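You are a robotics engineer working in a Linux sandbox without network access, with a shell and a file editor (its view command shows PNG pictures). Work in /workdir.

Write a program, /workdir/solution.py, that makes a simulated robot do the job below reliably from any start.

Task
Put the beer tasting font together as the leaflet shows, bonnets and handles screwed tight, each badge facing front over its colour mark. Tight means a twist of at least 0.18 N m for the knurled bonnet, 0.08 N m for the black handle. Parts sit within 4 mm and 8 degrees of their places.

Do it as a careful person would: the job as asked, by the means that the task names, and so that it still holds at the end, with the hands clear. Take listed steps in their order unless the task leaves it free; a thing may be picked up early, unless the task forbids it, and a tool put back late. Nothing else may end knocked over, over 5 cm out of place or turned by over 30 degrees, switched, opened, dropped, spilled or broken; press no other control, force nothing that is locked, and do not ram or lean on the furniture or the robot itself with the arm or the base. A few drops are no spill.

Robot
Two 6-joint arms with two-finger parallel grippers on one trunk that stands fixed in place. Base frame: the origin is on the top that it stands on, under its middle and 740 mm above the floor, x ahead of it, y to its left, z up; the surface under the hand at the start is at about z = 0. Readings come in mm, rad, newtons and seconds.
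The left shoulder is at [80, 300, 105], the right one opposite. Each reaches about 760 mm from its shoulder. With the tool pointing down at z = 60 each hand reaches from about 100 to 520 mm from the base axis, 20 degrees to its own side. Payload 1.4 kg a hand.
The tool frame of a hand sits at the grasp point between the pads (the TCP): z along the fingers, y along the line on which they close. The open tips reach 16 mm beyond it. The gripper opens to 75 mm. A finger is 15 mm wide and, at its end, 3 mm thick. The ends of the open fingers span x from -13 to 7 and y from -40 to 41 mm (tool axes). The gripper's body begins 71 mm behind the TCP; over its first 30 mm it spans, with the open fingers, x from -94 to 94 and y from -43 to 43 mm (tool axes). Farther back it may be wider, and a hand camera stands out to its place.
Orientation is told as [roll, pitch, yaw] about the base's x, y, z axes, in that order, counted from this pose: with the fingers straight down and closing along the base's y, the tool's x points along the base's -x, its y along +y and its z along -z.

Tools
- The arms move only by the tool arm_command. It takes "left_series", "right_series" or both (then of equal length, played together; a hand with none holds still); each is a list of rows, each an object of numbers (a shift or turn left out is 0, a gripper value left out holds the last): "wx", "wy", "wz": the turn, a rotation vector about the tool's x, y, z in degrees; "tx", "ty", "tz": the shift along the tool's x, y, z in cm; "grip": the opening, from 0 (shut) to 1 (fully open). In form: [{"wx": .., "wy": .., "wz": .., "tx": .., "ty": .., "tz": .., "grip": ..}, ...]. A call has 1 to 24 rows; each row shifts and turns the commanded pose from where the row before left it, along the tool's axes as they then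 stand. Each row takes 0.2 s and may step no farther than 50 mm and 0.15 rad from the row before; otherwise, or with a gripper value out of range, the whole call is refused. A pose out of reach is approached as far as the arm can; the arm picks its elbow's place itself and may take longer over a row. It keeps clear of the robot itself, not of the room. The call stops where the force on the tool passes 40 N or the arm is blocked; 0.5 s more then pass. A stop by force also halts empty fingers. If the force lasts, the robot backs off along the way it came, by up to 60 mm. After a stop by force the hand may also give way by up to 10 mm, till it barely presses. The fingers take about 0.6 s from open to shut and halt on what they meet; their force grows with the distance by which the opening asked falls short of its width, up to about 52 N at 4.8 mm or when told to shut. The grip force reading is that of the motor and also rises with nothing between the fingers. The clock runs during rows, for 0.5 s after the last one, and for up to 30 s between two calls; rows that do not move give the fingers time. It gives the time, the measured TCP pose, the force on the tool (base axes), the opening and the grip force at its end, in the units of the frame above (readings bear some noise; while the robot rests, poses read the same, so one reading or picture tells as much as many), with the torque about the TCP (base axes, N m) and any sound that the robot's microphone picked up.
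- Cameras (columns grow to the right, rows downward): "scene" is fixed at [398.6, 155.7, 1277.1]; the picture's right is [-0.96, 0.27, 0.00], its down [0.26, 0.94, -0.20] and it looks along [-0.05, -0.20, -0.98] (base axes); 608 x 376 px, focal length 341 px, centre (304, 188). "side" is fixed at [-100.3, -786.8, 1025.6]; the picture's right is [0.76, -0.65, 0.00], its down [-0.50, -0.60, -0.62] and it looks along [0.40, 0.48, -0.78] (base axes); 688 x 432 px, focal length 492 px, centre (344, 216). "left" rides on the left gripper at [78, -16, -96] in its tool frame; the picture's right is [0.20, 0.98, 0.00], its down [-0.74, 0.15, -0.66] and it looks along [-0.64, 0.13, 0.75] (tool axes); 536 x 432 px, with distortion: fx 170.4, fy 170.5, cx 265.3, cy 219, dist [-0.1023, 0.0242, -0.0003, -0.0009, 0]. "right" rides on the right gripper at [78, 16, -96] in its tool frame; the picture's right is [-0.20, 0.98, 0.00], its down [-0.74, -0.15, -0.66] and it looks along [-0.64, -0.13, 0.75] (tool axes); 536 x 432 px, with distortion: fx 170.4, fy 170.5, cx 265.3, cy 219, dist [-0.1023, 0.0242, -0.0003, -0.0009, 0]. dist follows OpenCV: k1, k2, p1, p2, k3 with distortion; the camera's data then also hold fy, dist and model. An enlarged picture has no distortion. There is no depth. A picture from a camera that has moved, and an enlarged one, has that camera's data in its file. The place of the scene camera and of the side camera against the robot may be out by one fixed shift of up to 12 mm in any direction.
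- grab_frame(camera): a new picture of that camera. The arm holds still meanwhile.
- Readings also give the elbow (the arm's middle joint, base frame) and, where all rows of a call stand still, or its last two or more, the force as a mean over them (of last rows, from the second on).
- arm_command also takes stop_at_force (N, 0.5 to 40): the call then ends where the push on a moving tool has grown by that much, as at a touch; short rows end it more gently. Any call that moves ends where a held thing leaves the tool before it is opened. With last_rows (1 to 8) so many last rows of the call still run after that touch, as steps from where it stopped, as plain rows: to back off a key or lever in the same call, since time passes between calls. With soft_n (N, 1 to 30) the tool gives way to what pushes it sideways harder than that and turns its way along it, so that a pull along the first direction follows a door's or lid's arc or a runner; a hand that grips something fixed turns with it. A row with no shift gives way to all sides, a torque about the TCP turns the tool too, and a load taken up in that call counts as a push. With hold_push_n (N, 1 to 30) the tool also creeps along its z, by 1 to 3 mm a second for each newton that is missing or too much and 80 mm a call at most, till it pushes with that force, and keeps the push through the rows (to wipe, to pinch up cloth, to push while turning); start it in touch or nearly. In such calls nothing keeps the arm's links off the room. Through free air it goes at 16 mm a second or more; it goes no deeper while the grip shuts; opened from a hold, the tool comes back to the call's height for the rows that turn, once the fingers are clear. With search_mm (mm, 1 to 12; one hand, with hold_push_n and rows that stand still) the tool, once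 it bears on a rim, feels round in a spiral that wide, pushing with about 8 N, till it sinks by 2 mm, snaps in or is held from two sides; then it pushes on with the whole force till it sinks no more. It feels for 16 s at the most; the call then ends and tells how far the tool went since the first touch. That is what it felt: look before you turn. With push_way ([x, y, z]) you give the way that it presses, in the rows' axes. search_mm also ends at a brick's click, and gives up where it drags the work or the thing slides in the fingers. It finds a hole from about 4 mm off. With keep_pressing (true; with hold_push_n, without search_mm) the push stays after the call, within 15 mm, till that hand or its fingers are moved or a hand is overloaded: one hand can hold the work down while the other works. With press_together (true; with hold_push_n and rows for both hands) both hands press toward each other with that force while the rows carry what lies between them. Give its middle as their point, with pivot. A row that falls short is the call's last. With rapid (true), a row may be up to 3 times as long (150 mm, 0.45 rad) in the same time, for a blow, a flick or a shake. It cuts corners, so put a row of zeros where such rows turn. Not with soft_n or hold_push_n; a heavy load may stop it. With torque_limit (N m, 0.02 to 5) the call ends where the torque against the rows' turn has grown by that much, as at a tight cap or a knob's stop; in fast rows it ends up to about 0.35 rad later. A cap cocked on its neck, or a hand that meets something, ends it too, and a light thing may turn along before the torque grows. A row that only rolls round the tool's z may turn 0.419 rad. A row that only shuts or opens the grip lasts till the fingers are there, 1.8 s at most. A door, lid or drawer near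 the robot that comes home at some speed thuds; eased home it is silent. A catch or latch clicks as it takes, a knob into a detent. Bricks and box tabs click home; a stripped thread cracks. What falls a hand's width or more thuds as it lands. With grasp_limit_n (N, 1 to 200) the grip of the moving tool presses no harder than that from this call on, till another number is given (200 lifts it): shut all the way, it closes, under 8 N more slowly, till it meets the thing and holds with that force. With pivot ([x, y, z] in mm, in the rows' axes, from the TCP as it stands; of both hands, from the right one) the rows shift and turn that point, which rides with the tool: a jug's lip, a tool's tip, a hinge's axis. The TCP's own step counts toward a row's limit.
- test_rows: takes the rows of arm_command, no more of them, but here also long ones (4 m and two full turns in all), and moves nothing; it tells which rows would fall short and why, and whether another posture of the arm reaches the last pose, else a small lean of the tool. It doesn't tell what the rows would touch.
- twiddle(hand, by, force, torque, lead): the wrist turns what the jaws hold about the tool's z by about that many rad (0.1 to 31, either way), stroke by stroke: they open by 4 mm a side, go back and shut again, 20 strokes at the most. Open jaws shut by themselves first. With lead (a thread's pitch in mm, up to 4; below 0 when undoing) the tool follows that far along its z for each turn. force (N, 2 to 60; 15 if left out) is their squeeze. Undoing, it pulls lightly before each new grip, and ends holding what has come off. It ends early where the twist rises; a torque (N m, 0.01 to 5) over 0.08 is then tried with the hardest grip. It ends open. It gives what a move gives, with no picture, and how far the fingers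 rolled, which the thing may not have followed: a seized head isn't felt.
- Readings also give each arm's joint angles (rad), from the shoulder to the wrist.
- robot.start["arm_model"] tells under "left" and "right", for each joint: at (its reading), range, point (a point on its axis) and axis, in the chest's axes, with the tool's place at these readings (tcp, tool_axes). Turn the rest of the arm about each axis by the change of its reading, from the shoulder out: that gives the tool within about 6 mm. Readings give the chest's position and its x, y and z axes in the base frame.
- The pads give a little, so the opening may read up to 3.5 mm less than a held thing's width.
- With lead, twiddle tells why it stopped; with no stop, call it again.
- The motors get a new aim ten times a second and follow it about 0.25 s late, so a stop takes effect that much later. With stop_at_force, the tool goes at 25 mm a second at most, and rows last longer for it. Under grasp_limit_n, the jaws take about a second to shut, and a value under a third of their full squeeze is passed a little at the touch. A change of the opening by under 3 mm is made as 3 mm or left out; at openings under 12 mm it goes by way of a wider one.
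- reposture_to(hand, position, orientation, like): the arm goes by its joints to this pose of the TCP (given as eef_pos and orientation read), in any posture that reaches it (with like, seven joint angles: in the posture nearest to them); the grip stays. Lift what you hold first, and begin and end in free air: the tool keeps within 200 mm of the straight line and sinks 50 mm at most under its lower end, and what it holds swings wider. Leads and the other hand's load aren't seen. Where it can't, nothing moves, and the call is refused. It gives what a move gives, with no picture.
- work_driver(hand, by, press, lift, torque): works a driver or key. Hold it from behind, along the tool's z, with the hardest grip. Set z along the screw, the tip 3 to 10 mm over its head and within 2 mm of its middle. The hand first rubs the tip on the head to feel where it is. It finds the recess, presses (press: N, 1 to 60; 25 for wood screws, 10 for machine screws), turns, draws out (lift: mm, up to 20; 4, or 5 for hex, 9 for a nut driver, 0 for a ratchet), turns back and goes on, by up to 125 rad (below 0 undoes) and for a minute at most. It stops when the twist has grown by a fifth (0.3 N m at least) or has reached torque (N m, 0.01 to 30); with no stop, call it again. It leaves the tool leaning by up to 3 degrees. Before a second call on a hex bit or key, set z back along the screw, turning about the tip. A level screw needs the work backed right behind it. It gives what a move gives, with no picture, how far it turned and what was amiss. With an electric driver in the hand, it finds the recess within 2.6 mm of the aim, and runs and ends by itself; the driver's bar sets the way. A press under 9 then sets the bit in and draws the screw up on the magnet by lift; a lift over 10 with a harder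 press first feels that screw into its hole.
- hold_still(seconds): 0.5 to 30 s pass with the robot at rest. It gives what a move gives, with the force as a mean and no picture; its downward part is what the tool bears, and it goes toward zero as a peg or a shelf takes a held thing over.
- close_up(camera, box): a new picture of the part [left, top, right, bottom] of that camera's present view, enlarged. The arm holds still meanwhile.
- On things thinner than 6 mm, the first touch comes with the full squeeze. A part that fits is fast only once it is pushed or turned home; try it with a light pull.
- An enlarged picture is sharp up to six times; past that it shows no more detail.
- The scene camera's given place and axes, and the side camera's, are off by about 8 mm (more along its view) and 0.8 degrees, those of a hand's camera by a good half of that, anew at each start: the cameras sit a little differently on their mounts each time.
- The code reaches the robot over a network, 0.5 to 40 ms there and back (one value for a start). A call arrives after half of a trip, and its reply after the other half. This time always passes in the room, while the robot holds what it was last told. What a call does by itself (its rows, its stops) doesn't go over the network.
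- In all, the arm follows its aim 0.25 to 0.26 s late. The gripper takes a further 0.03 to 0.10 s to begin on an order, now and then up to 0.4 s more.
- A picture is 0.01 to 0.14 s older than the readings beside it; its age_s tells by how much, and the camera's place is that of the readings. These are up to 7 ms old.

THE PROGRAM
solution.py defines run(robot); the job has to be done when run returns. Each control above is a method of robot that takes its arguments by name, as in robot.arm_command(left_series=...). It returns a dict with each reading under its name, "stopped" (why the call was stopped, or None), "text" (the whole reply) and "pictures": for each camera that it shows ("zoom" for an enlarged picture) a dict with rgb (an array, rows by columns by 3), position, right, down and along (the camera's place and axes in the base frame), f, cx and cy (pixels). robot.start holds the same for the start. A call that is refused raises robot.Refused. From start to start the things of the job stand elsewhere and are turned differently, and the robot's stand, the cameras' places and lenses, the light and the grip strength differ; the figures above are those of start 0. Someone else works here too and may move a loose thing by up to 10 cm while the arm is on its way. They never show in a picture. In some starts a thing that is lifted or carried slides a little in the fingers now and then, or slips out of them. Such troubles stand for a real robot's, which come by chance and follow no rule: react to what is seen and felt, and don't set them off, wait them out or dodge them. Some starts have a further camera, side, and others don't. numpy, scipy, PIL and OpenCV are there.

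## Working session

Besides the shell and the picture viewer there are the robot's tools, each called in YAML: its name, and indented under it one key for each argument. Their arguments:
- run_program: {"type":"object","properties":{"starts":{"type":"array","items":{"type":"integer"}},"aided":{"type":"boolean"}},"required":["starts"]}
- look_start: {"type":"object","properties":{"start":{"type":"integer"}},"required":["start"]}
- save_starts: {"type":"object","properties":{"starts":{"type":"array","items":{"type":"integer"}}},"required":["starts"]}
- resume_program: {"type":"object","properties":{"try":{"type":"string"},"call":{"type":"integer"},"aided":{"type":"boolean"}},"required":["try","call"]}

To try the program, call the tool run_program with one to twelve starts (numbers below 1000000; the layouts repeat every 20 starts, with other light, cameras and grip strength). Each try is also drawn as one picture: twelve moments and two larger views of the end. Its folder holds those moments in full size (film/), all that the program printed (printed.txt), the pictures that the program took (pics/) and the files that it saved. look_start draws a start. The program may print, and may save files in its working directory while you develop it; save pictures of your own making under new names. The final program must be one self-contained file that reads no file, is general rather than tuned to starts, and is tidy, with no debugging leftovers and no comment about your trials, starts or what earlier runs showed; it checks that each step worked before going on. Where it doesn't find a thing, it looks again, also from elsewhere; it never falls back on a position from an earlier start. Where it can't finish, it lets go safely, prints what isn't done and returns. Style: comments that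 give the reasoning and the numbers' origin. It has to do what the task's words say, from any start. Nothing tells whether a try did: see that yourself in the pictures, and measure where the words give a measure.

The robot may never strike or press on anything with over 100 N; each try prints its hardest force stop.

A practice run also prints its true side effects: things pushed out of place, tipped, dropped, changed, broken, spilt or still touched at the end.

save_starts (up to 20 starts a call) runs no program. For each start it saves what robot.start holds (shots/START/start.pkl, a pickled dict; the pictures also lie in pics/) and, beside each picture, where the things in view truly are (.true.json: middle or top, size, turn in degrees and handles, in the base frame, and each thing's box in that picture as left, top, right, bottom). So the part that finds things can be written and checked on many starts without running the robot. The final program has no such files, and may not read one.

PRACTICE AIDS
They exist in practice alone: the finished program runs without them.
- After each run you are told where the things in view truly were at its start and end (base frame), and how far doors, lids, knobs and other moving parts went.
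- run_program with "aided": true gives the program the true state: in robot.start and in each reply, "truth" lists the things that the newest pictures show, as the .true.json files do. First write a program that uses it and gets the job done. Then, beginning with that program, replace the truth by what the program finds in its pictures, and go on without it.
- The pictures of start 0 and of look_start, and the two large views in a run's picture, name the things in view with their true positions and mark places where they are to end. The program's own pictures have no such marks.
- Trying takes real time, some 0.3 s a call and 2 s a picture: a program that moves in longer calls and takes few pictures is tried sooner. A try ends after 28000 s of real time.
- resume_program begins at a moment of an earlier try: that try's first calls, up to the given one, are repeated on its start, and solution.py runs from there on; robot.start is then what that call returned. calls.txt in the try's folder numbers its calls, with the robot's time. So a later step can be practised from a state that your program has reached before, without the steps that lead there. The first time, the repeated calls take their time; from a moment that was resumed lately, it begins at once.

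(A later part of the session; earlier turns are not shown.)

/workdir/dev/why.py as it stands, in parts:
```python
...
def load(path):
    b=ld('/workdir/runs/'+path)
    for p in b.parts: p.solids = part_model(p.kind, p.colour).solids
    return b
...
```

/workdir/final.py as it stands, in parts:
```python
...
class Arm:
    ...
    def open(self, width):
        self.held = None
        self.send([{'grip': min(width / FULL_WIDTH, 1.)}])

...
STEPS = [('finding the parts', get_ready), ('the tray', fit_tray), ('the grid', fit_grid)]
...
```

View /workdir/runs/047_start109/film.png

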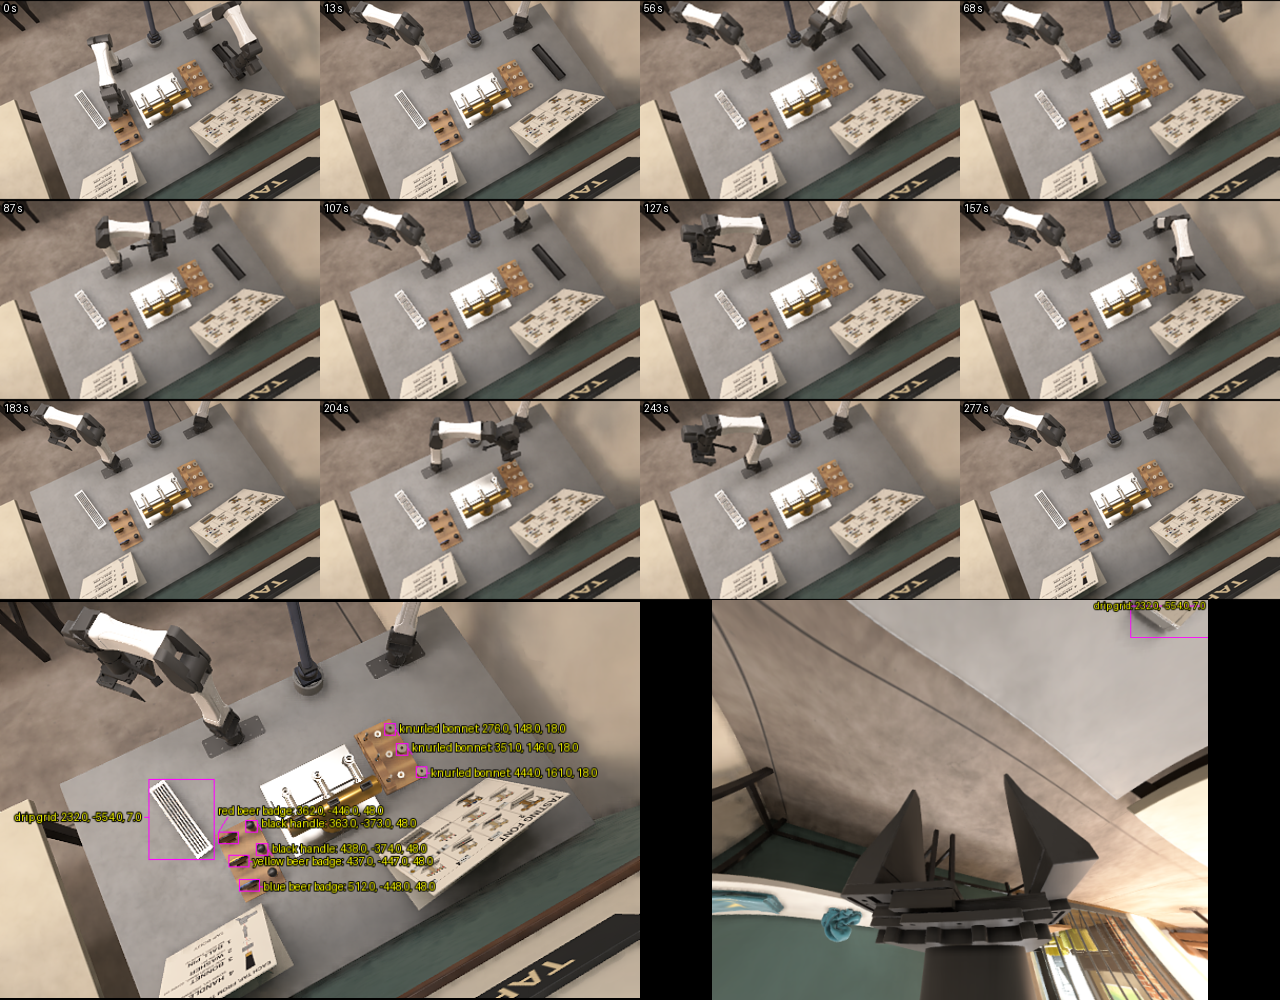

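View /workdir/runs/047_start118/film.png

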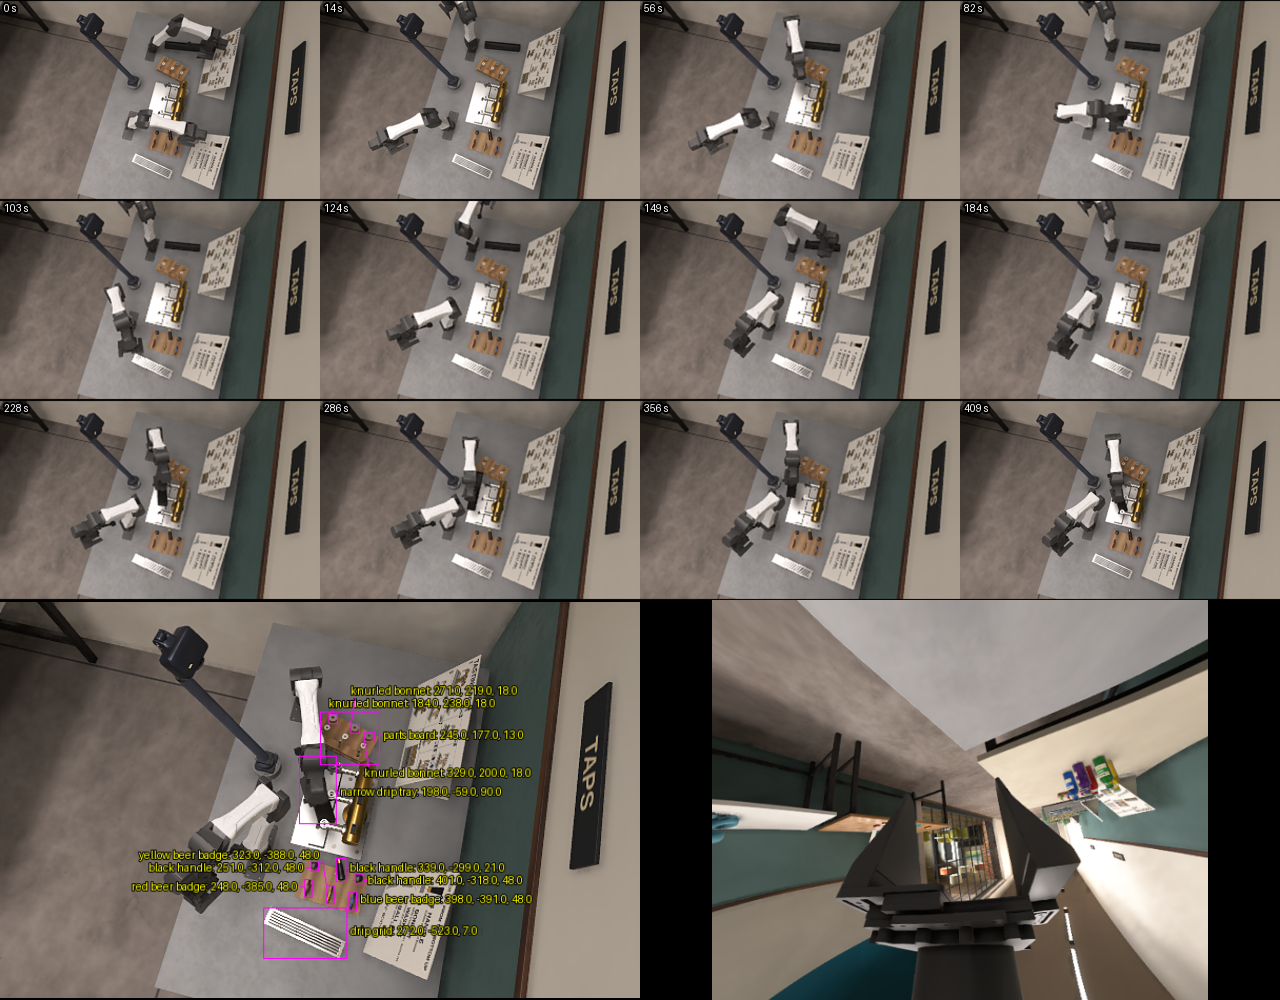

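```bash
cd /workdir; cp final.py dev/final047.py; cat > dev/e23.py <<'EOF'

KEEP = True
def experiment(robot):
    del STEPS[3:]
    real_run(robot)
EOF
./mk dev/e23.py; for s in 109 118; do echo == $s; ls runs/047_start$s/pics | grep png | tr '\n' ' '; echo; done; cat lt lg vf
```

```text
== 109
000_left.png 000_right.png 000_scene.png 000_side.png 007_scene.png 008_zoom.png 009_zoom.png 010_zoom.png 011_side.png 012_zoom.png 013_zoom.png 014_zoom.png 021_zoom.png 023_zoom.png 026_zoom.png 028_zoom.png 030_left.png 031_zoom.png 034_left.png 035_zoom.png 046_zoom.png 048_zoom.png 051_zoom.png 053_zoom.png 056_right.png 057_zoom.png 059_right.png 060_zoom.png 070_left.png 071_zoom.png 072_zoom.png 073_zoom.png 074_zoom.png 075_zoom.png 076_zoom.png 077_zoom.png 078_zoom.png 079_zoom.png 080_zoom.png 088_right.png 089_zoom.png 090_zoom.png 091_zoom.png 092_zoom.png 093_zoom.png 094_zoom.png 095_zoom.png 103_left.png 104_zoom.png 106_left.png 107_zoom.png 108_zoom.png 109_zoom.png 112_left.png 113_zoom.png 115_left.png 116_zoom.png 119_left.png 120_zoom.png 124_left.png 125_zoom.png 134_scene.png 135_zoom.png 136_zoom.png 137_zoom.png 138_side.png 139_zoom.png 140_zoom.png 141_zoom.png 150_right.png 153_right.png 156_right.png 159_scene.png 160_zoom.png 161_zoom.png 162_zoom.png 163_side.png 164_zoom.png 165_zoom.png 166_zoom.png 174_right.png 178_right.png 180_right.png 
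== 118
000_left.png 000_right.png 000_scene.png 000_side.png 007_scene.png 008_zoom.png 009_zoom.png 010_zoom.png 011_side.png 012_zoom.png 013_zoom.png 014_zoom.png 021_zoom.png 023_zoom.png 026_zoom.png 028_zoom.png 030_left.png 031_zoom.png 034_left.png 035_zoom.png 046_zoom.png 049_zoom.png 051_zoom.png 053_zoom.png 056_right.png 057_zoom.png 059_right.png 060_zoom.png 070_left.png 071_zoom.png 072_zoom.png 073_zoom.png 074_zoom.png 075_zoom.png 076_zoom.png 077_zoom.png 078_zoom.png 079_zoom.png 080_zoom.png 088_right.png 089_zoom.png 090_zoom.png 091_zoom.png 092_zoom.png 093_zoom.png 094_zoom.png 095_zoom.png 103_left.png 104_zoom.png 108_left.png 109_zoom.png 110_zoom.png 117_right.png 118_zoom.png 120_right.png 121_zoom.png 122_zoom.png 128_left.png 129_zoom.png 132_left.png 133_zoom.png 135_left.png 136_zoom.png 139_left.png 140_zoom.png 149_left.png 150_zoom.png 168_left.png 169_zoom.png 176_left.png 177_zoom.png 190_left.png 191_zoom.png 195_left.png 196_zoom.png 198_left.png 199_zoom.png 201_left.png 202_zoom.png 205_left.png 206_zoom.png 211_left.png 212_zoom.png 216_left.png 217_zoom.png 224_left.png 225_zoom.png 233_left.png 234_zoom.png 242_left.png 243_zoom.png 251_left.png 252_zoom.png 259_left.png 260_zoom.png 
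#!/bin/bash
# lt RUN...: troubles only
for r in "$@"; do echo "== $r"; grep -E "TROUBLE|REFUSED|riding|found |missing|screwed [01]|Error|slid |stopped stopped.*(force|left the|blocked)|rub " runs/$r/log.txt | sed -E 's/ +/ /g; s/\[ /[/g; s/\] \[.*\]$/]/; s/TROUBLE //' | awk '/rub/{r++;next}{if(r){printf "(rub x%d) ",r;r=0} printf "%s; ",substr($0,1,75)}END{if(r)printf "(rub x%d)",r;print ""}' | cut -c1-1500; done
#!/usr/bin/env python3
# lg RUN [from [to]] [-a]: compact log
import sys,glob,re
a=[x for x in sys.argv[1:] if x[0]!='-'];d=glob.glob(f'/workdir/runs/{a[0]}*')[0];lo=int(a[1]) if len(a)>1 else 0;hi=int(a[2]) if len(a)>2 else 1e9
out='';n=0
for l in open(d+'/log.txt'):
    m=re.match(r'\[(\d+)\] (.*)',l)
    if m: n=int(m[1]);l=m[2]
    if not lo<=n<=hi or re.match(r' *(File "|[~^]+ *$|try: |rest\(|raise |Traceback|$)',l): continue
    l=re.sub(r'\[ +','[',re.sub(r' +',' ',l.rstrip()))
    f=re.match(r'fit (\d+) (\w+) (.*) (\d\.\d\d) (\d+) x \[(.*?)\] \[(.*?)\]',l)
    if f and '-a' not in sys.argv:
        x=max(abs(float(v)) for v in f[6].split());out+='' if '-q' in sys.argv and float(f[4])>.5 and x<3.5 else f' #{f[1]}{f[3].split()[-1][:3]}{f[4][1:]}/{f[5]}'+(f'^{x:.0f}' if x>1.5 else '')
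    elif l.startswith(('over','down','turn','checkpoint','touch','rub','poke','stroke','confirm')) and '-a' not in sys.argv and '-m' not in sys.argv:
        if l[:2]=='tu' and 'False' in l: out+=' t'+l.split()[1]+('' if 'True' in l else '!')
        if l[:2]=='ch': out+=f' ck{n}'
        if l[0]=='r': out+=' r'+l.split()[1]
        if l[:2]=='co': out+=' c'+str(max(abs(round(float(v),1)) for v in l.split('[')[1].split()[:3]))
    else: out+=f'\n[{n}] '+l[:230]
print(out)
#!/usr/bin/env python3
# vf RUN scale n n n ... : fits side by side
import sys,glob
from PIL import Image,ImageDraw
run,sc=sys.argv[1],float(sys.argv[2]);d=glob.glob(f'/workdir/runs/{run}*')[0];ims=[]
for n in sys.argv[3:]:
    z=n.endswith('z');f=glob.glob(f'{d}/fits/{int(n.rstrip("z")):03d}_*.jpg')[0];i=Image.open(f)
    if z and i.width>700: i=i.crop((i.width-536,0,i.width,i.height))
    i=i.resize((int(i.width*sc),int(i.height*sc)),Image.LANCZOS);ImageDraw.Draw(i).text((2,2),f.split('/')[-1],fill=(255,255,0));ims.append(i)
x=y=h=0;pos=[];wd=0
for i in ims:
    if x+i.width>1620 and x: x=0;y+=h;h=0
    pos.append((x,y));x+=i.width;h=max(h,i.height);wd=max(wd,x)
W=Image.new('RGB',(wd,y+h))
for i,p in zip(ims,pos): W.paste(i,p)
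W.save('/tmp/a.png')
```

run_program:
  starts: [105,109,117,118]

```text
start 105: the program ran to its end; ended at 328 s after 217 calls; force stops 0; side effects: none; picture: runs/048_start105/film.png
truly, at the start (base frame, mm): ball pin middle [308.0, 48.0, 43.0], turned -91.0 degrees; nylon washer middle [309.0, 93.0, 21.0], turned -91.0 degrees; yellow beer badge middle [380.0, -428.0, 48.0], turned -90.0 degrees; ball pin middle [383.0, 47.0, 43.0], turned -91.0 degrees; nylon washer middle [384.0, 92.0, 21.0], turned -91.0 degrees; blue beer badge middle [455.0, -428.0, 48.0], turned -90.0 degrees; ball pin middle [458.0, 45.0, 43.0], turned -91.0 degrees; nylon washer middle [459.0, 90.0, 21.0], turned -91.0 degrees; red beer badge middle [305.0, -428.0, 48.0], turned -90.0 degrees; narrow drip tray middle [303.0, 310.0, 11.0], turned 59.0 degrees; drip grid middle [342.0, -616.0, 7.0], turned 131.0 degrees; knurled bonnet middle [310.0, 137.0, 18.0], turned -91.0 degrees; black handle middle [291.0, -371.0, 22.0], turned -69.0 degrees; knurled bonnet middle [385.0, 136.0, 18.0], turned -91.0 degrees; black handle middle [380.0, -355.0, 48.0], turned -90.0 degrees; knurled bonnet middle [460.0, 134.0, 18.0], turned -91.0 degrees
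truly, at the end (base frame, mm): ball pin middle [308.0, 48.0, 43.0], turned -91.0 degrees; nylon washer middle [309.0, 93.0, 21.0], turned -91.0 degrees; yellow beer badge middle [380.0, -428.0, 48.0], turned -90.0 degrees; ball pin middle [383.0, 47.0, 43.0], turned -91.0 degrees; nylon washer middle [384.0, 92.0, 21.0], turned -91.0 degrees; blue beer badge middle [455.0, -428.0, 48.0], turned -90.0 degrees; ball pin middle [458.0, 45.0, 43.0], turned -91.0 degrees; nylon washer middle [459.0, 90.0, 21.0], turned -91.0 degrees; red beer badge middle [305.0, -428.0, 48.0], turned -90.0 degrees; narrow drip tray middle [336.0, -149.0, 19.0], turned -90.0 degrees; drip grid middle [337.0, -149.0, 31.0], turned -90.0 degrees; knurled bonnet middle [310.0, 137.0, 18.0], turned -91.0 degrees; black handle middle [291.0, -371.0, 22.0], turned -69.0 degrees; knurled bonnet middle [385.0, 136.0, 18.0], turned -91.0 degrees; black handle middle [380.0, -355.0, 48.0], turned -90.0 degrees; knurled bonnet middle [460.0, 134.0, 18.0], turned -91.0 degrees
The font is put together.

start 109: the program ran to its end; ended at 476 s after 361 calls; force stops 0; side effects: none; picture: runs/048_start109/film.png
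truly, at the start (base frame, mm): ball pin middle [274.0, 59.0, 43.0], turned -91.0 degrees; nylon washer middle [275.0, 104.0, 21.0], turned -91.0 degrees; yellow beer badge middle [437.0, -447.0, 48.0], turned -91.0 degrees; ball pin middle [349.0, 57.0, 43.0], turned -91.0 degrees; nylon washer middle [350.0, 102.0, 21.0], turned -91.0 degrees; blue beer badge middle [512.0, -448.0, 48.0], turned -91.0 degrees; ball pin middle [424.0, 56.0, 43.0], turned -91.0 degrees; nylon washer middle [425.0, 101.0, 21.0], turned -91.0 degrees; red beer badge middle [362.0, -446.0, 48.0], turned -91.0 degrees; narrow drip tray middle [359.0, 349.0, 11.0], turned 8.0 degrees; drip grid middle [232.0, -554.0, 7.0], turned -169.0 degrees; knurled bonnet middle [276.0, 148.0, 18.0], turned -91.0 degrees; black handle middle [363.0, -373.0, 48.0], turned -91.0 degrees; knurled bonnet middle [351.0, 146.0, 18.0], turned -91.0 degrees; black handle middle [438.0, -374.0, 48.0], turned -91.0 degrees; knurled bonnet middle [444.0, 161.0, 18.0], turned 19.0 degrees
truly, at the end (base frame, mm): ball pin middle [274.0, 59.0, 43.0], turned -91.0 degrees; nylon washer middle [275.0, 104.0, 21.0], turned -91.0 degrees; yellow beer badge middle [437.0, -447.0, 48.0], turned -91.0 degrees; ball pin middle [349.0, 57.0, 43.0], turned -91.0 degrees; nylon washer middle [350.0, 102.0, 21.0], turned -91.0 degrees; blue beer badge middle [512.0, -448.0, 48.0], turned -91.0 degrees; ball pin middle [424.0, 56.0, 43.0], turned -91.0 degrees; nylon washer middle [425.0, 101.0, 21.0], turned -91.0 degrees; red beer badge middle [362.0, -446.0, 48.0], turned -91.0 degrees; narrow drip tray middle [336.0, -151.0, 19.0], turned -90.0 degrees; drip grid middle [337.0, -153.0, 31.0], turned -90.0 degrees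; knurled bonnet middle [276.0, 148.0, 18.0], turned -91.0 degrees; black handle middle [363.0, -373.0, 48.0], turned -91.0 degrees; knurled bonnet middle [351.0, 146.0, 18.0], turned -91.0 degrees; black handle middle [438.0, -374.0, 48.0], turned -91.0 degrees; knurled bonnet middle [444.0, 161.0, 18.0], turned 19.0 degrees
The font is put together.

start 117: the program ran to its end; ended at 426 s after 286 calls; force stops 0; side effects: none; picture: runs/048_start117/film.png
truly, at the start (base frame, mm): ball pin middle [284.0, 46.0, 43.0], turned -91.0 degrees; nylon washer middle [285.0, 91.0, 21.0], turned -91.0 degrees; yellow beer badge middle [345.0, -420.0, 48.0], turned -88.0 degrees; ball pin middle [359.0, 45.0, 43.0], turned -91.0 degrees; nylon washer middle [360.0, 90.0, 21.0], turned -91.0 degrees; blue beer badge middle [420.0, -418.0, 48.0], turned -88.0 degrees; ball pin middle [434.0, 44.0, 43.0], turned -91.0 degrees; nylon washer middle [435.0, 89.0, 21.0], turned -91.0 degrees; red beer badge middle [270.0, -422.0, 48.0], turned -88.0 degrees; narrow drip tray middle [259.0, 275.0, 11.0], turned 168.0 degrees; drip grid middle [284.0, -538.0, 7.0], turned 2.0 degrees; knurled bonnet middle [286.0, 151.0, 18.0], turned -53.0 degrees; black handle middle [284.0, -339.0, 22.0], turned -138.0 degrees; knurled bonnet middle [360.0, 134.0, 18.0], turned -91.0 degrees; black handle middle [345.0, -327.0, 21.0], turned -149.0 degrees; knurled bonnet middle [435.0, 133.0, 18.0], turned -91.0 degrees
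truly, at the end (base frame, mm): ball pin middle [284.0, 46.0, 43.0], turned -91.0 degrees; nylon washer middle [285.0, 91.0, 21.0], turned -91.0 degrees; yellow beer badge middle [345.0, -420.0, 48.0], turned -88.0 degrees; ball pin middle [359.0, 45.0, 43.0], turned -91.0 degrees; nylon washer middle [360.0, 90.0, 21.0], turned -91.0 degrees; blue beer badge middle [420.0, -418.0, 48.0], turned -88.0 degrees; ball pin middle [434.0, 44.0, 43.0], turned -91.0 degrees; nylon washer middle [435.0, 89.0, 21.0], turned -91.0 degrees; red beer badge middle [270.0, -422.0, 48.0], turned -88.0 degrees; narrow drip tray middle [336.0, -151.0, 19.0], turned 90.0 degrees; drip grid middle [337.0, -150.0, 31.0], turned 90.0 degrees; knurled bonnet middle [286.0, 151.0, 18.0], turned -53.0 degrees; black handle middle [284.0, -339.0, 22.0], turned -138.0 degrees; knurled bonnet middle [360.0, 134.0, 18.0], turned -91.0 degrees; black handle middle [345.0, -327.0, 21.0], turned -149.0 degrees; knurled bonnet middle [435.0, 133.0, 18.0], turned -91.0 degrees
The font is put together.

start 118: the program ran to its end; ended at 648 s after 346 calls; force stops 0; side effects: none; picture: runs/048_start118/film.png
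truly, at the start (base frame, mm): ball pin middle [161.0, 152.0, 43.0], turned -105.0 degrees; yellow beer badge middle [323.0, -388.0, 48.0], turned -92.0 degrees; ball pin middle [234.0, 133.0, 43.0], turned -105.0 degrees; blue beer badge middle [398.0, -391.0, 48.0], turned -92.0 degrees; ball pin middle [306.0, 114.0, 43.0], turned -105.0 degrees; nylon washer middle [318.0, 158.0, 21.0], turned -105.0 degrees; red beer badge middle [248.0, -385.0, 48.0], turned -92.0 degrees; narrow drip tray middle [276.0, 374.0, 11.0], turned -172.0 degrees; drip grid middle [272.0, -523.0, 7.0], turned -10.0 degrees; knurled bonnet middle [184.0, 238.0, 18.0], turned -105.0 degrees; black handle middle [251.0, -312.0, 48.0], turned -92.0 degrees; knurled bonnet middle [271.0, 219.0, 18.0], turned 157.0 degrees; black handle middle [339.0, -299.0, 21.0], turned 48.0 degrees; knurled bonnet middle [329.0, 200.0, 18.0], turned -105.0 degrees; black handle middle [401.0, -318.0, 48.0], turned -92.0 degrees; handle board middle [324.0, -360.0, 13.0], turned -92.0 degrees
truly, at the end (base frame, mm): ball pin middle [161.0, 152.0, 43.0], turned -105.0 degrees; yellow beer badge middle [323.0, -388.0, 48.0], turned -92.0 degrees; ball pin middle [234.0, 133.0, 43.0], turned -105.0 degrees; blue beer badge middle [398.0, -391.0, 48.0], turned -92.0 degrees; ball pin middle [306.0, 114.0, 43.0], turned -105.0 degrees; nylon washer middle [318.0, 158.0, 21.0], turned -105.0 degrees; red beer badge middle [248.0, -385.0, 48.0], turned -92.0 degrees; narrow drip tray middle [236.0, -99.0, 19.0], turned 90.0 degrees; drip grid middle [237.0, -98.0, 31.0], turned 90.0 degrees; knurled bonnet middle [184.0, 238.0, 18.0], turned -105.0 degrees; black handle middle [251.0, -312.0, 48.0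], turned -92.0 degrees; knurled bonnet middle [271.0, 219.0, 18.0], turned 157.0 degrees; black handle middle [339.0, -299.0, 21.0], turned 48.0 degrees; knurled bonnet middle [329.0, 200.0, 18.0], turned -105.0 degrees; black handle middle [401.0, -318.0, 48.0], turned -92.0 degrees
Trying again, as the left arm is stopped on its way.
Trying again, as the left arm is stopped on its way.
Trying again, as the left arm is stopped on its way.
Trying again, as the tray does not go in.
Trying again, as the left arm is stopped on its way.
Trying again, as the left arm is stopped on its way.
Trying again, as the left arm is stopped on its way.
Trying again, as the tray does not go in.
The font is put together.
```

```bash
cd /workdir; ./lg 048_start118 100 -q | cut -c1-330; echo; ./lg 048_start109 100 -q | cut -c1-300
```

```text
[103] found handle [345.44 -299.08 21.27] [0.37 -0.93 0.07]
[103] ('yellow', 'blue', 'red') font [348.51 -101. ] ck103
[103] carry tray left final 0.91 [5.6 -26.7 24.5 0. 3.1 0. ] 0.0
[124] in hand [69.35 37.48]
[128] TROUBLE the left arm is stopped on its way
[131] TROUBLE the left arm is stopped on its way
[134] TROUBLE the left arm is stopped on its way
[138] in hand [75.35 40.98]
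[144] in hand [64.11 33.18]
[152] TROUBLE the tray does not go in
[157] found tray [278.4 373.87 11.46] [-0.01 -0. 1. ]
[157] carry tray left final 0.91 [5.6 -26.7 24.5 0. 3.1 0. ] 0.0
[177] in hand [70.08 37.75]
[181] TROUBLE the left arm is stopped on its way
[184] TROUBLE the left arm is stopped on its way
[187] TROUBLE the left arm is stopped on its way
[191] in hand [76.51 42.21]
[199] in hand [66.63 35.01]
[212] TROUBLE the tray does not go in
[217] found tray [278.66 373.17 11.73] [-0.02 -0. 1. ]
[217] carry tray left final 0.91 [5.6 -26.7 24.5 0. 3.1 0. ] 0.0
[241] in hand [68.68 36.82]
[245] in hand [55.46 25.6 ]
[251] in hand [19.15 37.42] #62tra.87/140^7
[258] then [7.6 -1.32 11.47 -0.01 0.02 -0. ] [0.3, 5.0, 0.9]
[259] then [3.63 -2.13 15.37 -0.02 0.02 0. ] [-1.0, -1.0, 4.6]
[260] then [-0.81 -2.37 13.25 -0.02 0.04 -0. ] [0.9, -8.6, 5.3]
[270] riding None [0.51 0.39 0.28] [0.44 1.11 -0.1 0. -0. -0. ]
[271] tray 0.4 38.0
[282] riding None [0.68 0.22 0.23] [0.23 -1.42 0.14 0. -0. -0. ]
[283] tray 0.2 2.0 ck283
[283] carry grid right final 0.8 [-39.3 0. 23.9 0. 2.7 0. ] 0.12666666666666668
[307] in hand [57.99 55.86]
[311] second look 0.51
[311] in hand [139.02 68.93]
[319] in hand [164.77 90.08] c0.8
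[342] riding None [0.73 0.61 0.37 0.37 0.44 0.35] [-0. -1.3 0.12 0. 0. 0.01] ck343 ck346


[110] in hand [50.31 22.12]
[114] in hand [61.25 30.38]
[120] in hand [29.27 18.31]
[126] then [-16.39 0.61 17.47 -0.02 0.07 -0.01] [0.9, -5.9, 3.9]
[127] then [-14.82 0.14 21.67 -0.01 0.08 -0.01] [-2.4, 1.0, 2.1]
[128] then [-10.21 0.23 18.91 -0.01 0.06 -0. ] [-2.8, 3.7, 1.1] #44tra.42/101
[138] riding None [0.42 0.35 0.23] [-0.27 0.67 -0.09 0. 0. -0. ] c1.7
[142] tray 1.4 40.0
[154] riding None [0.62 0.24 0.23] [-0.09 -1.65 0.03 0. -0. -0. ]
[155] tray -0.1 2.1 ck155
[155] carry grid right final 0.77 [27. 0. 22.5 0. 3.1 0. ] 0.06666666666666667
[178] in hand [58.15 10.21]
[182] in hand [114.3 53.54]
[190] in hand [120.06 57.2 ] c0.4
[213] riding 0 [0.63 0.65 0.38 0.41 0.32 0.33] [0. -3.37 2.81 -0.12 -0. -0. ]
[217] second look 0.58 #66gri.78/273^4 c4.3
[241] riding 0 [0.63 0.65 0.36 0.42 0.31 0.32] [0. -3.24 2.66 -0.11 0. 0. ] #72gri.79/276^4 c3.7
[271] riding 0 [0.64 0.64 0.34 0.41 0.3 0.32] [0. -3.42 2.78 -0.11 0. 0. ] #78gri.76/273^7 c6.7
[299] riding 0 [0.64 0.64 0.37 0.41 0.32 0.32] [0. -3.34 2.7 -0.11 0. 0. ] #84gri.78/276^4 c4.0
[328] riding 0 [0.63 0.65 0.34 0.4 0.32 0.32] [0. -3.3 2.74 -0.11 0. 0. ] c3.3
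[357] riding None [0.65 0.64 0.35 0.39 0.31 0.33] [0. -0.21 0.14 -0. 0. 0. ] ck358 ck361
```

```bash
cd /workdir; cat > dev/wid.py <<'EOF'
import pickle,glob,numpy as np,re
# widths read while the tray is held, in all logged runs
for d in sorted(glob.glob('/workdir/runs/04[0158]_*')):
    try: L=pickle.load(open(d+'/calls.pkl','rb'))
    except Exception as e: continue
    out=[];emp=[]
    for i,(n,k,kw,r) in enumerate(L):
        if k=='arm_command' and kw.get('grasp_limit_n')==50:
            h='left' if 'left_series' in kw else 'right';ws=[];fs=[]
            for n2,k2,kw2,r2 in L[i:]:
                if k2=='arm_command' and h+'_series' in kw2:
                    if n2>n and any('grip' in x for x in kw2[h+'_series']): break
                    ws.append(r2[h+'_gripper_width']);fs.append(r2[h+'_grip_force'])
            out.append(f'{h[0]} first {ws[0]} min {min(ws)} max {max(ws)} f {fs[0]}')
        if k=='arm_command':
            for h in('left','right'):
                s=kw.get(h+'_series')
                if s and s[0].get('grip')==0 and 'grasp_limit_n' not in kw: emp.append((h[0],r[h+'_gripper_width']))
    print(d[-12:],out,emp[:5])
EOF
python dev/wid.py
```

```text
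/040_start41 ['l first 2.3 min 2.3 max 2.3 f 59.9'] [('l', 0.0), ('r', 0.0), ('r', 0.0), ('r', 0.0), ('r', 0.0)]
/040_start44 ['l first 2.4 min 2.4 max 2.4 f 59.3', 'l first 2.4 min 2.4 max 2.4 f 59.4'] [('l', 0.0), ('r', 0.0), ('l', 0.0), ('l', 0.0)]
/040_start46 ['l first 2.5 min 2.5 max 2.5 f 57.4'] [('l', 0.0), ('r', 0.0), ('r', 0.0), ('r', 0.0), ('l', 0.0)]
/040_start52 ['l first 2.2 min 2.2 max 2.2 f 58.3'] [('l', 0.0), ('r', 0.0), ('r', 0.0), ('r', 0.0)]
/040_start53 ['l first 2.4 min 2.2 max 2.4 f 57.0'] [('l', 0.0), ('r', 0.0), ('l', 0.0), ('l', 0.0), ('l', 0.0)]
/040_start54 ['l first 2.2 min 2.2 max 2.2 f 52.2'] [('l', 0.0), ('r', 0.0), ('r', 0.0), ('r', 0.0)]
/040_start55 ['l first 2.4 min 2.4 max 2.4 f 49.6'] [('l', 0.0), ('r', 0.0), ('l', 0.0), ('l', 0.0), ('l', 0.0)]
/040_start57 ['l first 2.3 min 2.3 max 2.3 f 57.0'] [('l', 0.0), ('r', 0.0), ('r', 0.0), ('r', 0.0)]
/041_start62 ['l first 2.5 min 2.5 max 2.5 f 50.3'] [('l', 0.0), ('r', 0.0), ('r', 0.0), ('r', 0.0)]
/041_start63 ['l first 2.3 min 2.3 max 2.3 f 58.9'] [('l', 0.0), ('r', 0.0), ('l', 0.0), ('l', 0.0), ('l', 0.0)]
/041_start65 ['l first 2.4 min 2.4 max 2.4 f 55.9'] [('l', 0.0), ('r', 0.0), ('r', 0.0), ('l', 0.0)]
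/041_start67 ['l first 2.4 min 2.4 max 2.4 f 54.4'] [('l', 0.0), ('r', 0.0), ('r', 0.0), ('r', 0.0)]
/041_start68 ['l first 2.6 min 2.2 max 2.6 f 54.5'] [('l', 0.0), ('r', 0.0), ('l', 0.0), ('l', 0.0)]
/041_start69 ['l first 2.5 min 2.5 max 2.5 f 49.9'] [('l', 0.0), ('r', 0.0), ('r', 0.0), ('l', 0.0)]
/041_start70 ['l first 2.3 min 2.3 max 2.3 f 57.0'] [('l', 0.0), ('r', 0.0), ('r', 0.0), ('r', 0.0), ('r', 0.0)]
/041_start71 ['l first 2.2 min 2.2 max 2.2 f 59.7'] [('l', 0.0), ('r', 0.0), ('r', 0.0), ('r', 0.0)]
/041_start75 ['l first 2.7 min 2.7 max 2.7 f 50.1'] [('l', 0.0), ('r', 0.0), ('r', 0.0), ('l', 0.0)]
/041_start76 ['l first 2.5 min 2.5 max 2.5 f 59.1'] [('l', 0.0), ('r', 0.0), ('l', 0.0), ('l', 0.0)]
/041_start78 ['l first 2.3 min 2.3 max 2.3 f 53.8'] [('l', 0.0), ('r', 0.0), ('r', 0.0), ('r', 0.0)]
/041_start79 ['l first 2.4 min 2.4 max 2.4 f 56.8'] [('l', 0.0), ('r', 0.0), ('r', 0.0), ('l', 0.0), ('l', 0.0)]
/045_start80 ['l first 2.4 min 2.4 max 2.4 f 52.0'] [('l', 0.0), ('r', 0.0), ('r', 0.0), ('r', 0.0)]
/045_start81 ['l first 2.4 min 2.4 max 2.4 f 60.2'] [('l', 0.0), ('r', 0.0), ('r', 0.0), ('l', 0.0)]
/045_start84 ['l first 2.3 min 2.3 max 2.3 f 59.0'] [('l', 0.0), ('r', 0.0), ('r', 0.0), ('l', 0.0), ('l', 0.0)]
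/045_start86 ['l first 2.4 min 2.4 max 2.4 f 57.0'] [('l', 0.0), ('r', 0.0), ('r', 0.0), ('r', 0.0)]
/045_start87 ['l first 2.5 min 2.3 max 2.5 f 53.4'] [('l', 0.0), ('r', 0.0), ('r', 0.0), ('r', 0.0)]
/045_start91 ['l first 2.3 min 2.3 max 2.3 f 60.1'] [('l', 0.0), ('r', 0.0), ('r', 0.0), ('r', 0.0), ('r', 0.0)]
/045_start92 ['l first 2.5 min 2.5 max 2.5 f 57.6'] [('l', 0.0), ('r', 0.0), ('r', 0.0), ('l', 0.0)]
/045_start93 ['l first 2.4 min 2.4 max 2.4 f 57.1'] [('l', 0.0), ('r', 0.0), ('r', 0.0), ('l', 0.0), ('r', 0.0)]
/045_start94 ['l first 2.3 min 2.3 max 2.3 f 52.2'] [('l', 0.0), ('r', 0.0), ('r', 0.0), ('l', 0.0), ('l', 0.0)]
/045_start95 ['l first 2.4 min 2.4 max 2.4 f 50.6'] [('l', 0.0), ('r', 0.0), ('r', 0.0), ('l', 0.0), ('r', 0.0)]
/045_start97 ['l first 2.2 min 2.2 max 2.2 f 57.3', 'l first 2.2 min 2.2 max 2.2 f 57.5'] [('l', 0.0), ('r', 0.0), ('r', 0.0), ('l', 0.0)]
/045_start99 ['l first 2.5 min 2.5 max 2.5 f 56.7'] [('l', 0.0), ('r', 0.0), ('l', 0.0), ('l', 0.0), ('l', 0.0)]
048_start105 ['l first 2.3 min 2.3 max 2.3 f 56.0'] [('l', 0.0), ('r', 0.0), ('r', 0.0), ('r', 0.0)]
048_start109 ['l first 2.5 min 2.5 max 2.5 f 49.9'] [('l', 0.0), ('r', 0.0), ('r', 0.0), ('r', 0.0), ('r', 0.0)]
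048_start117 ['l first 2.4 min 2.4 max 2.4 f 56.5', 'l first 2.4 min 2.4 max 2.4 f 57.3'] [('l', 0.0), ('r', 0.0), ('r', 0.0), ('l', 0.0)]
048_start118 ['l first 2.4 min 2.4 max 2.4 f 54.2', 'l first 2.4 min 2.4 max 2.4 f 53.7', 'l first 2.4 min 2.4 max 2.4 f 53.8'] [('l', 0.0), ('r', 0.0), ('r', 0.0), ('r', 0.0)]
```

```bash
cd /workdir; sed -n 100,118p runs/047_start109/calls.txt; python - <<'EOF'
from PIL import Image
d='/workdir/runs/047_start109/pics/'
fs=['115_left','119_left','120_zoom','124_left','125_zoom','136_zoom']
W=Image.new('RGB',(1608,864))
for k,f in enumerate(fs): W.paste(Image.open(d+f+'.png').resize((536,432)),(536*(k%3),432*(k//3)))
W.save('/tmp/a.png')
import pickle,numpy as np
L=pickle.load(open('/workdir/runs/048_start118/calls.pkl','rb'))
for n,k,kw,r in L:
    if 120<=n<=152 and k=='arm_command' or 241<=n<=244 and k=='arm_command':
        s=kw.get('left_series');print(n,len(s),r['left_eef_pos'],r['left_orientation'],r['left_force'],r['left_joint angles'],(r['stopped'] or '')[:200])
        if n in(125,126): print(r['text'][:600])
EOF
```

```text
100 166.0 s close_up
101 168.1 s arm_command
102 168.8 s arm_command
103 169.9 s arm_command
104 169.9 s grab_frame
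105 169.9 s close_up
106 170.8 s arm_command
107 171.5 s arm_command
108 172.9 s arm_command
109 174.2 s arm_command
110 179.6 s arm_command
111 180.5 s arm_command
112 182.8 s arm_command
113 182.8 s grab_frame
114 182.9 s close_up
115 182.9 s close_up
116 182.9 s close_up
117 182.9 s grab_frame
118 182.9 s close_up
120 3 [288.0, 353.4, 23.1] [-0.052, -0.141, 0.147] [0.3, -0.9, 3.1] [-0.258, -0.021, 0.0, 2.248, 0.78, 1.504, -0.112] 
121 4 [286.4, 352.2, 43.1] [-0.059, -0.126, 0.146] [-1.0, -0.9, -3.1] [-0.258, -0.044, 0.0, 2.185, 0.881, 1.497, -0.11] 
122 3 [285.4, 350.8, 99.5] [-0.059, -0.121, 0.145] [2.4, 2.2, -1.2] [-0.253, -0.089, 0.0, 2.0, 1.119, 1.499, -0.108] 
125 24 [139.7, 50.1, 140.5] [0.009, -0.073, -1.714] [-0.7, 3.3, -3.6] [1.314, 0.051, 0.0, 1.702, 1.318, 1.552, -0.4] 
clock: 220.6
left_eef_pos: [139.7, 50.1, 140.5]
left_orientation: [0.009, -0.073, -1.714]
left_force: [-0.7, 3.3, -3.6]
left_wrist_torque: [-0.01, 0.05, -0.06]
left_gripper_width: 2.4
left_grip_force: 54.3
left_joint angles: [1.314, 0.051, 0.0, 1.702, 1.318, 1.552, -0.4]
left_elbow: [68.1, 268.0, 369.0]
right_eef_pos: [-43.6, -431.1, 264.7]
right_orientation: [0.04, -0.475, -2.351]
right_force: [0.1, -0.3, -0.4]
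right_wrist_torque: [-0.03, -0.02, 0.05]
right_gripper_width: 75.0
right_grip_force: 0.0
right_joint angles: [-2.257, -0.475, 0.0, 1.606, 1.532, 1.574, 0.084]
right_elbow: [124.1, -222
126 12 [144.2, -75.5, 102.3] [-0.031, -0.098, -1.571] [-0.2, 6.4, -3.6] [1.353, 0.534, 0.0, 1.223, 1.295, 1.52, -0.216] 
clock: 222.9
left_eef_pos: [144.2, -75.5, 102.3]
left_orientation: [-0.031, -0.098, -1.571]
left_force: [-0.2, 6.4, -3.6]
left_wrist_torque: [-0.04, 0.01, 0.0]
left_gripper_width: 2.4
left_grip_force: 53.9
left_joint angles: [1.353, 0.534, 0.0, 1.223, 1.295, 1.52, -0.216]
left_elbow: [93.2, 149.0, 332.0]
left hand out of reach, approached as far as the arm can: row 9 (row 9: the arm would meet the other arm; short by 4.0 mm and 0.0 rad)
right_eef_pos: [-43.6, -431.1, 264.7]
right_orientation: [0.04, -0.475, -2.351]
right_force: [0.4, 0.5, -0.9]
right_wrist_torque: [-0.01, -0.03, 0.06]
right_gr
127 4 [144.4, -76.1, 102.4] [-0.031, -0.099, -1.571] [-1.1, 2.5, -2.5] [1.353, 0.536, 0.0, 1.222, 1.295, 1.52, -0.216] 
128 4 [144.4, -76.3, 102.5] [-0.031, -0.099, -1.571] [-0.7, 2.1, -1.7] [1.353, 0.536, 0.0, 1.22, 1.295, 1.518, -0.216] 
129 4 [144.4, -76.4, 102.6] [-0.031, -0.101, -1.571] [-1.0, 2.1, -2.2] [1.353, 0.536, 0.0, 1.22, 1.295, 1.518, -0.216] 
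130 4 [144.4, -76.5, 102.6] [-0.031, -0.101, -1.571] [0.4, 2.2, -1.5] [1.353, 0.536, 0.0, 1.218, 1.295, 1.518, -0.216] 
131 4 [144.4, -76.6, 102.6] [-0.031, -0.101, -1.571] [-0.1, 2.3, -1.8] [1.353, 0.536, 0.0, 1.218, 1.295, 1.518, -0.216] 
132 4 [144.6, -76.7, 102.7] [-0.031, -0.099, -1.571] [-0.2, 5.3, -2.6] [1.353, 0.539, 0.0, 1.213, 1.299, 1.518, -0.216] 
133 4 [144.7, -77.0, 102.8] [-0.031, -0.099, -1.571] [-0.6, 2.1, -2.5] [1.353, 0.539, 0.0, 1.211, 1.299, 1.518, -0.216] 
134 4 [144.7, -77.1, 102.9] [-0.031, -0.101, -1.571] [-0.2, 2.0, -1.7] [1.353, 0.539, 0.0, 1.211, 1.299, 1.518, -0.216] 
135 24 [280.1, 220.2, 167.8] [0.021, -0.143, -0.674] [4.2, -2.4, 3.0] [0.386, -0.101, 0.0, 1.737, 1.365, 1.55, -0.284] 
136 9 [286.8, 352.4, 89.4] [-0.037, -0.141, 0.132] [0.4, 0.4, 0.3] [-0.243, -0.101, 0.0, 2.049, 1.058, 1.52, -0.11] 
139 5 [286.2, 352.5, 50.4] [-0.035, -0.14, 0.14] [0.6, -0.6, 0.2] [-0.243, -0.07, 0.0, 2.178, 0.897, 1.52, -0.103] 
140 1 [286.7, 350.6, 47.2] [-0.037, -0.132, 0.145] [0.7, 0.6, 0.0] [-0.237, -0.058, 0.0, 2.182, 0.89, 1.522, -0.091] 
141 1 [287.3, 350.9, 46.6] [-0.038, -0.133, 0.145] [3.0, 0.7, 1.5] [-0.239, -0.056, 0.0, 2.182, 0.887, 1.52, -0.093] 
142 1 [287.3, 350.6, 46.1] [-0.042, -0.134, 0.147] [0.2, -1.0, -2.8] [-0.239, -0.056, 0.0, 2.183, 0.883, 1.517, -0.091] 
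145 1 [287.8, 349.3, 43.5] [-0.045, -0.134, 0.143] [-2.5, -0.2, -1.2] [-0.237, -0.051, 0.0, 2.19, 0.873, 1.513, -0.093] 
146 1 [287.7, 349.7, 43.5] [-0.045, -0.135, 0.145] [0.8, 0.3, -0.7] [-0.239, -0.052, 0.0, 2.19, 0.873, 1.513, -0.093] 
147 2 [287.8, 350.2, 37.5] [-0.045, -0.135, 0.145] [-0.3, 0.1, 0.3] [-0.241, -0.042, 0.0, 2.206, 0.846, 1.513, -0.094] 
148 2 [288.2, 350.2, 31.4] [-0.045, -0.129, 0.145] [0.3, 0.2, 0.2] [-0.241, -0.026, 0.0, 2.217, 0.826, 1.513, -0.094] 
149 2 [288.2, 350.5, 25.5] [-0.045, -0.13, 0.145] [-0.3, -0.5, -0.3] [-0.241, -0.017, 0.0, 2.234, 0.799, 1.513, -0.094] 
150 2 [290.2, 350.9, 23.4] [-0.044, -0.141, 0.143] [2.2, -0.7, 3.3] [-0.241, -0.017, 0.0, 2.243, 0.78, 1.513, -0.096] 
151 1 [289.1, 350.2, 21.8] [-0.047, -0.14, 0.145] [0.1, 0.1, 2.2] [-0.239, -0.017, 0.0, 2.25, 0.773, 1.511, -0.094] 
152 4 [286.6, 348.9, 46.4] [-0.047, -0.126, 0.143] [-0.9, 0.3, -2.1] [-0.237, -0.051, 0.0, 2.178, 0.894, 1.511, -0.094] 
242 24 [194.1, -30.2, 239.6] [0.099, -0.354, -1.599] [1.4, -3.2, 2.0] [1.211, 0.253, 0.0, 1.068, 1.456, 1.532, -0.361] 
243 13 [159.9, -108.4, 100.7] [-0.025, -0.108, -1.56] [-1.4, 7.5, -4.3] [1.335, 0.698, 0.0, 0.967, 1.377, 1.522, -0.225] 
```

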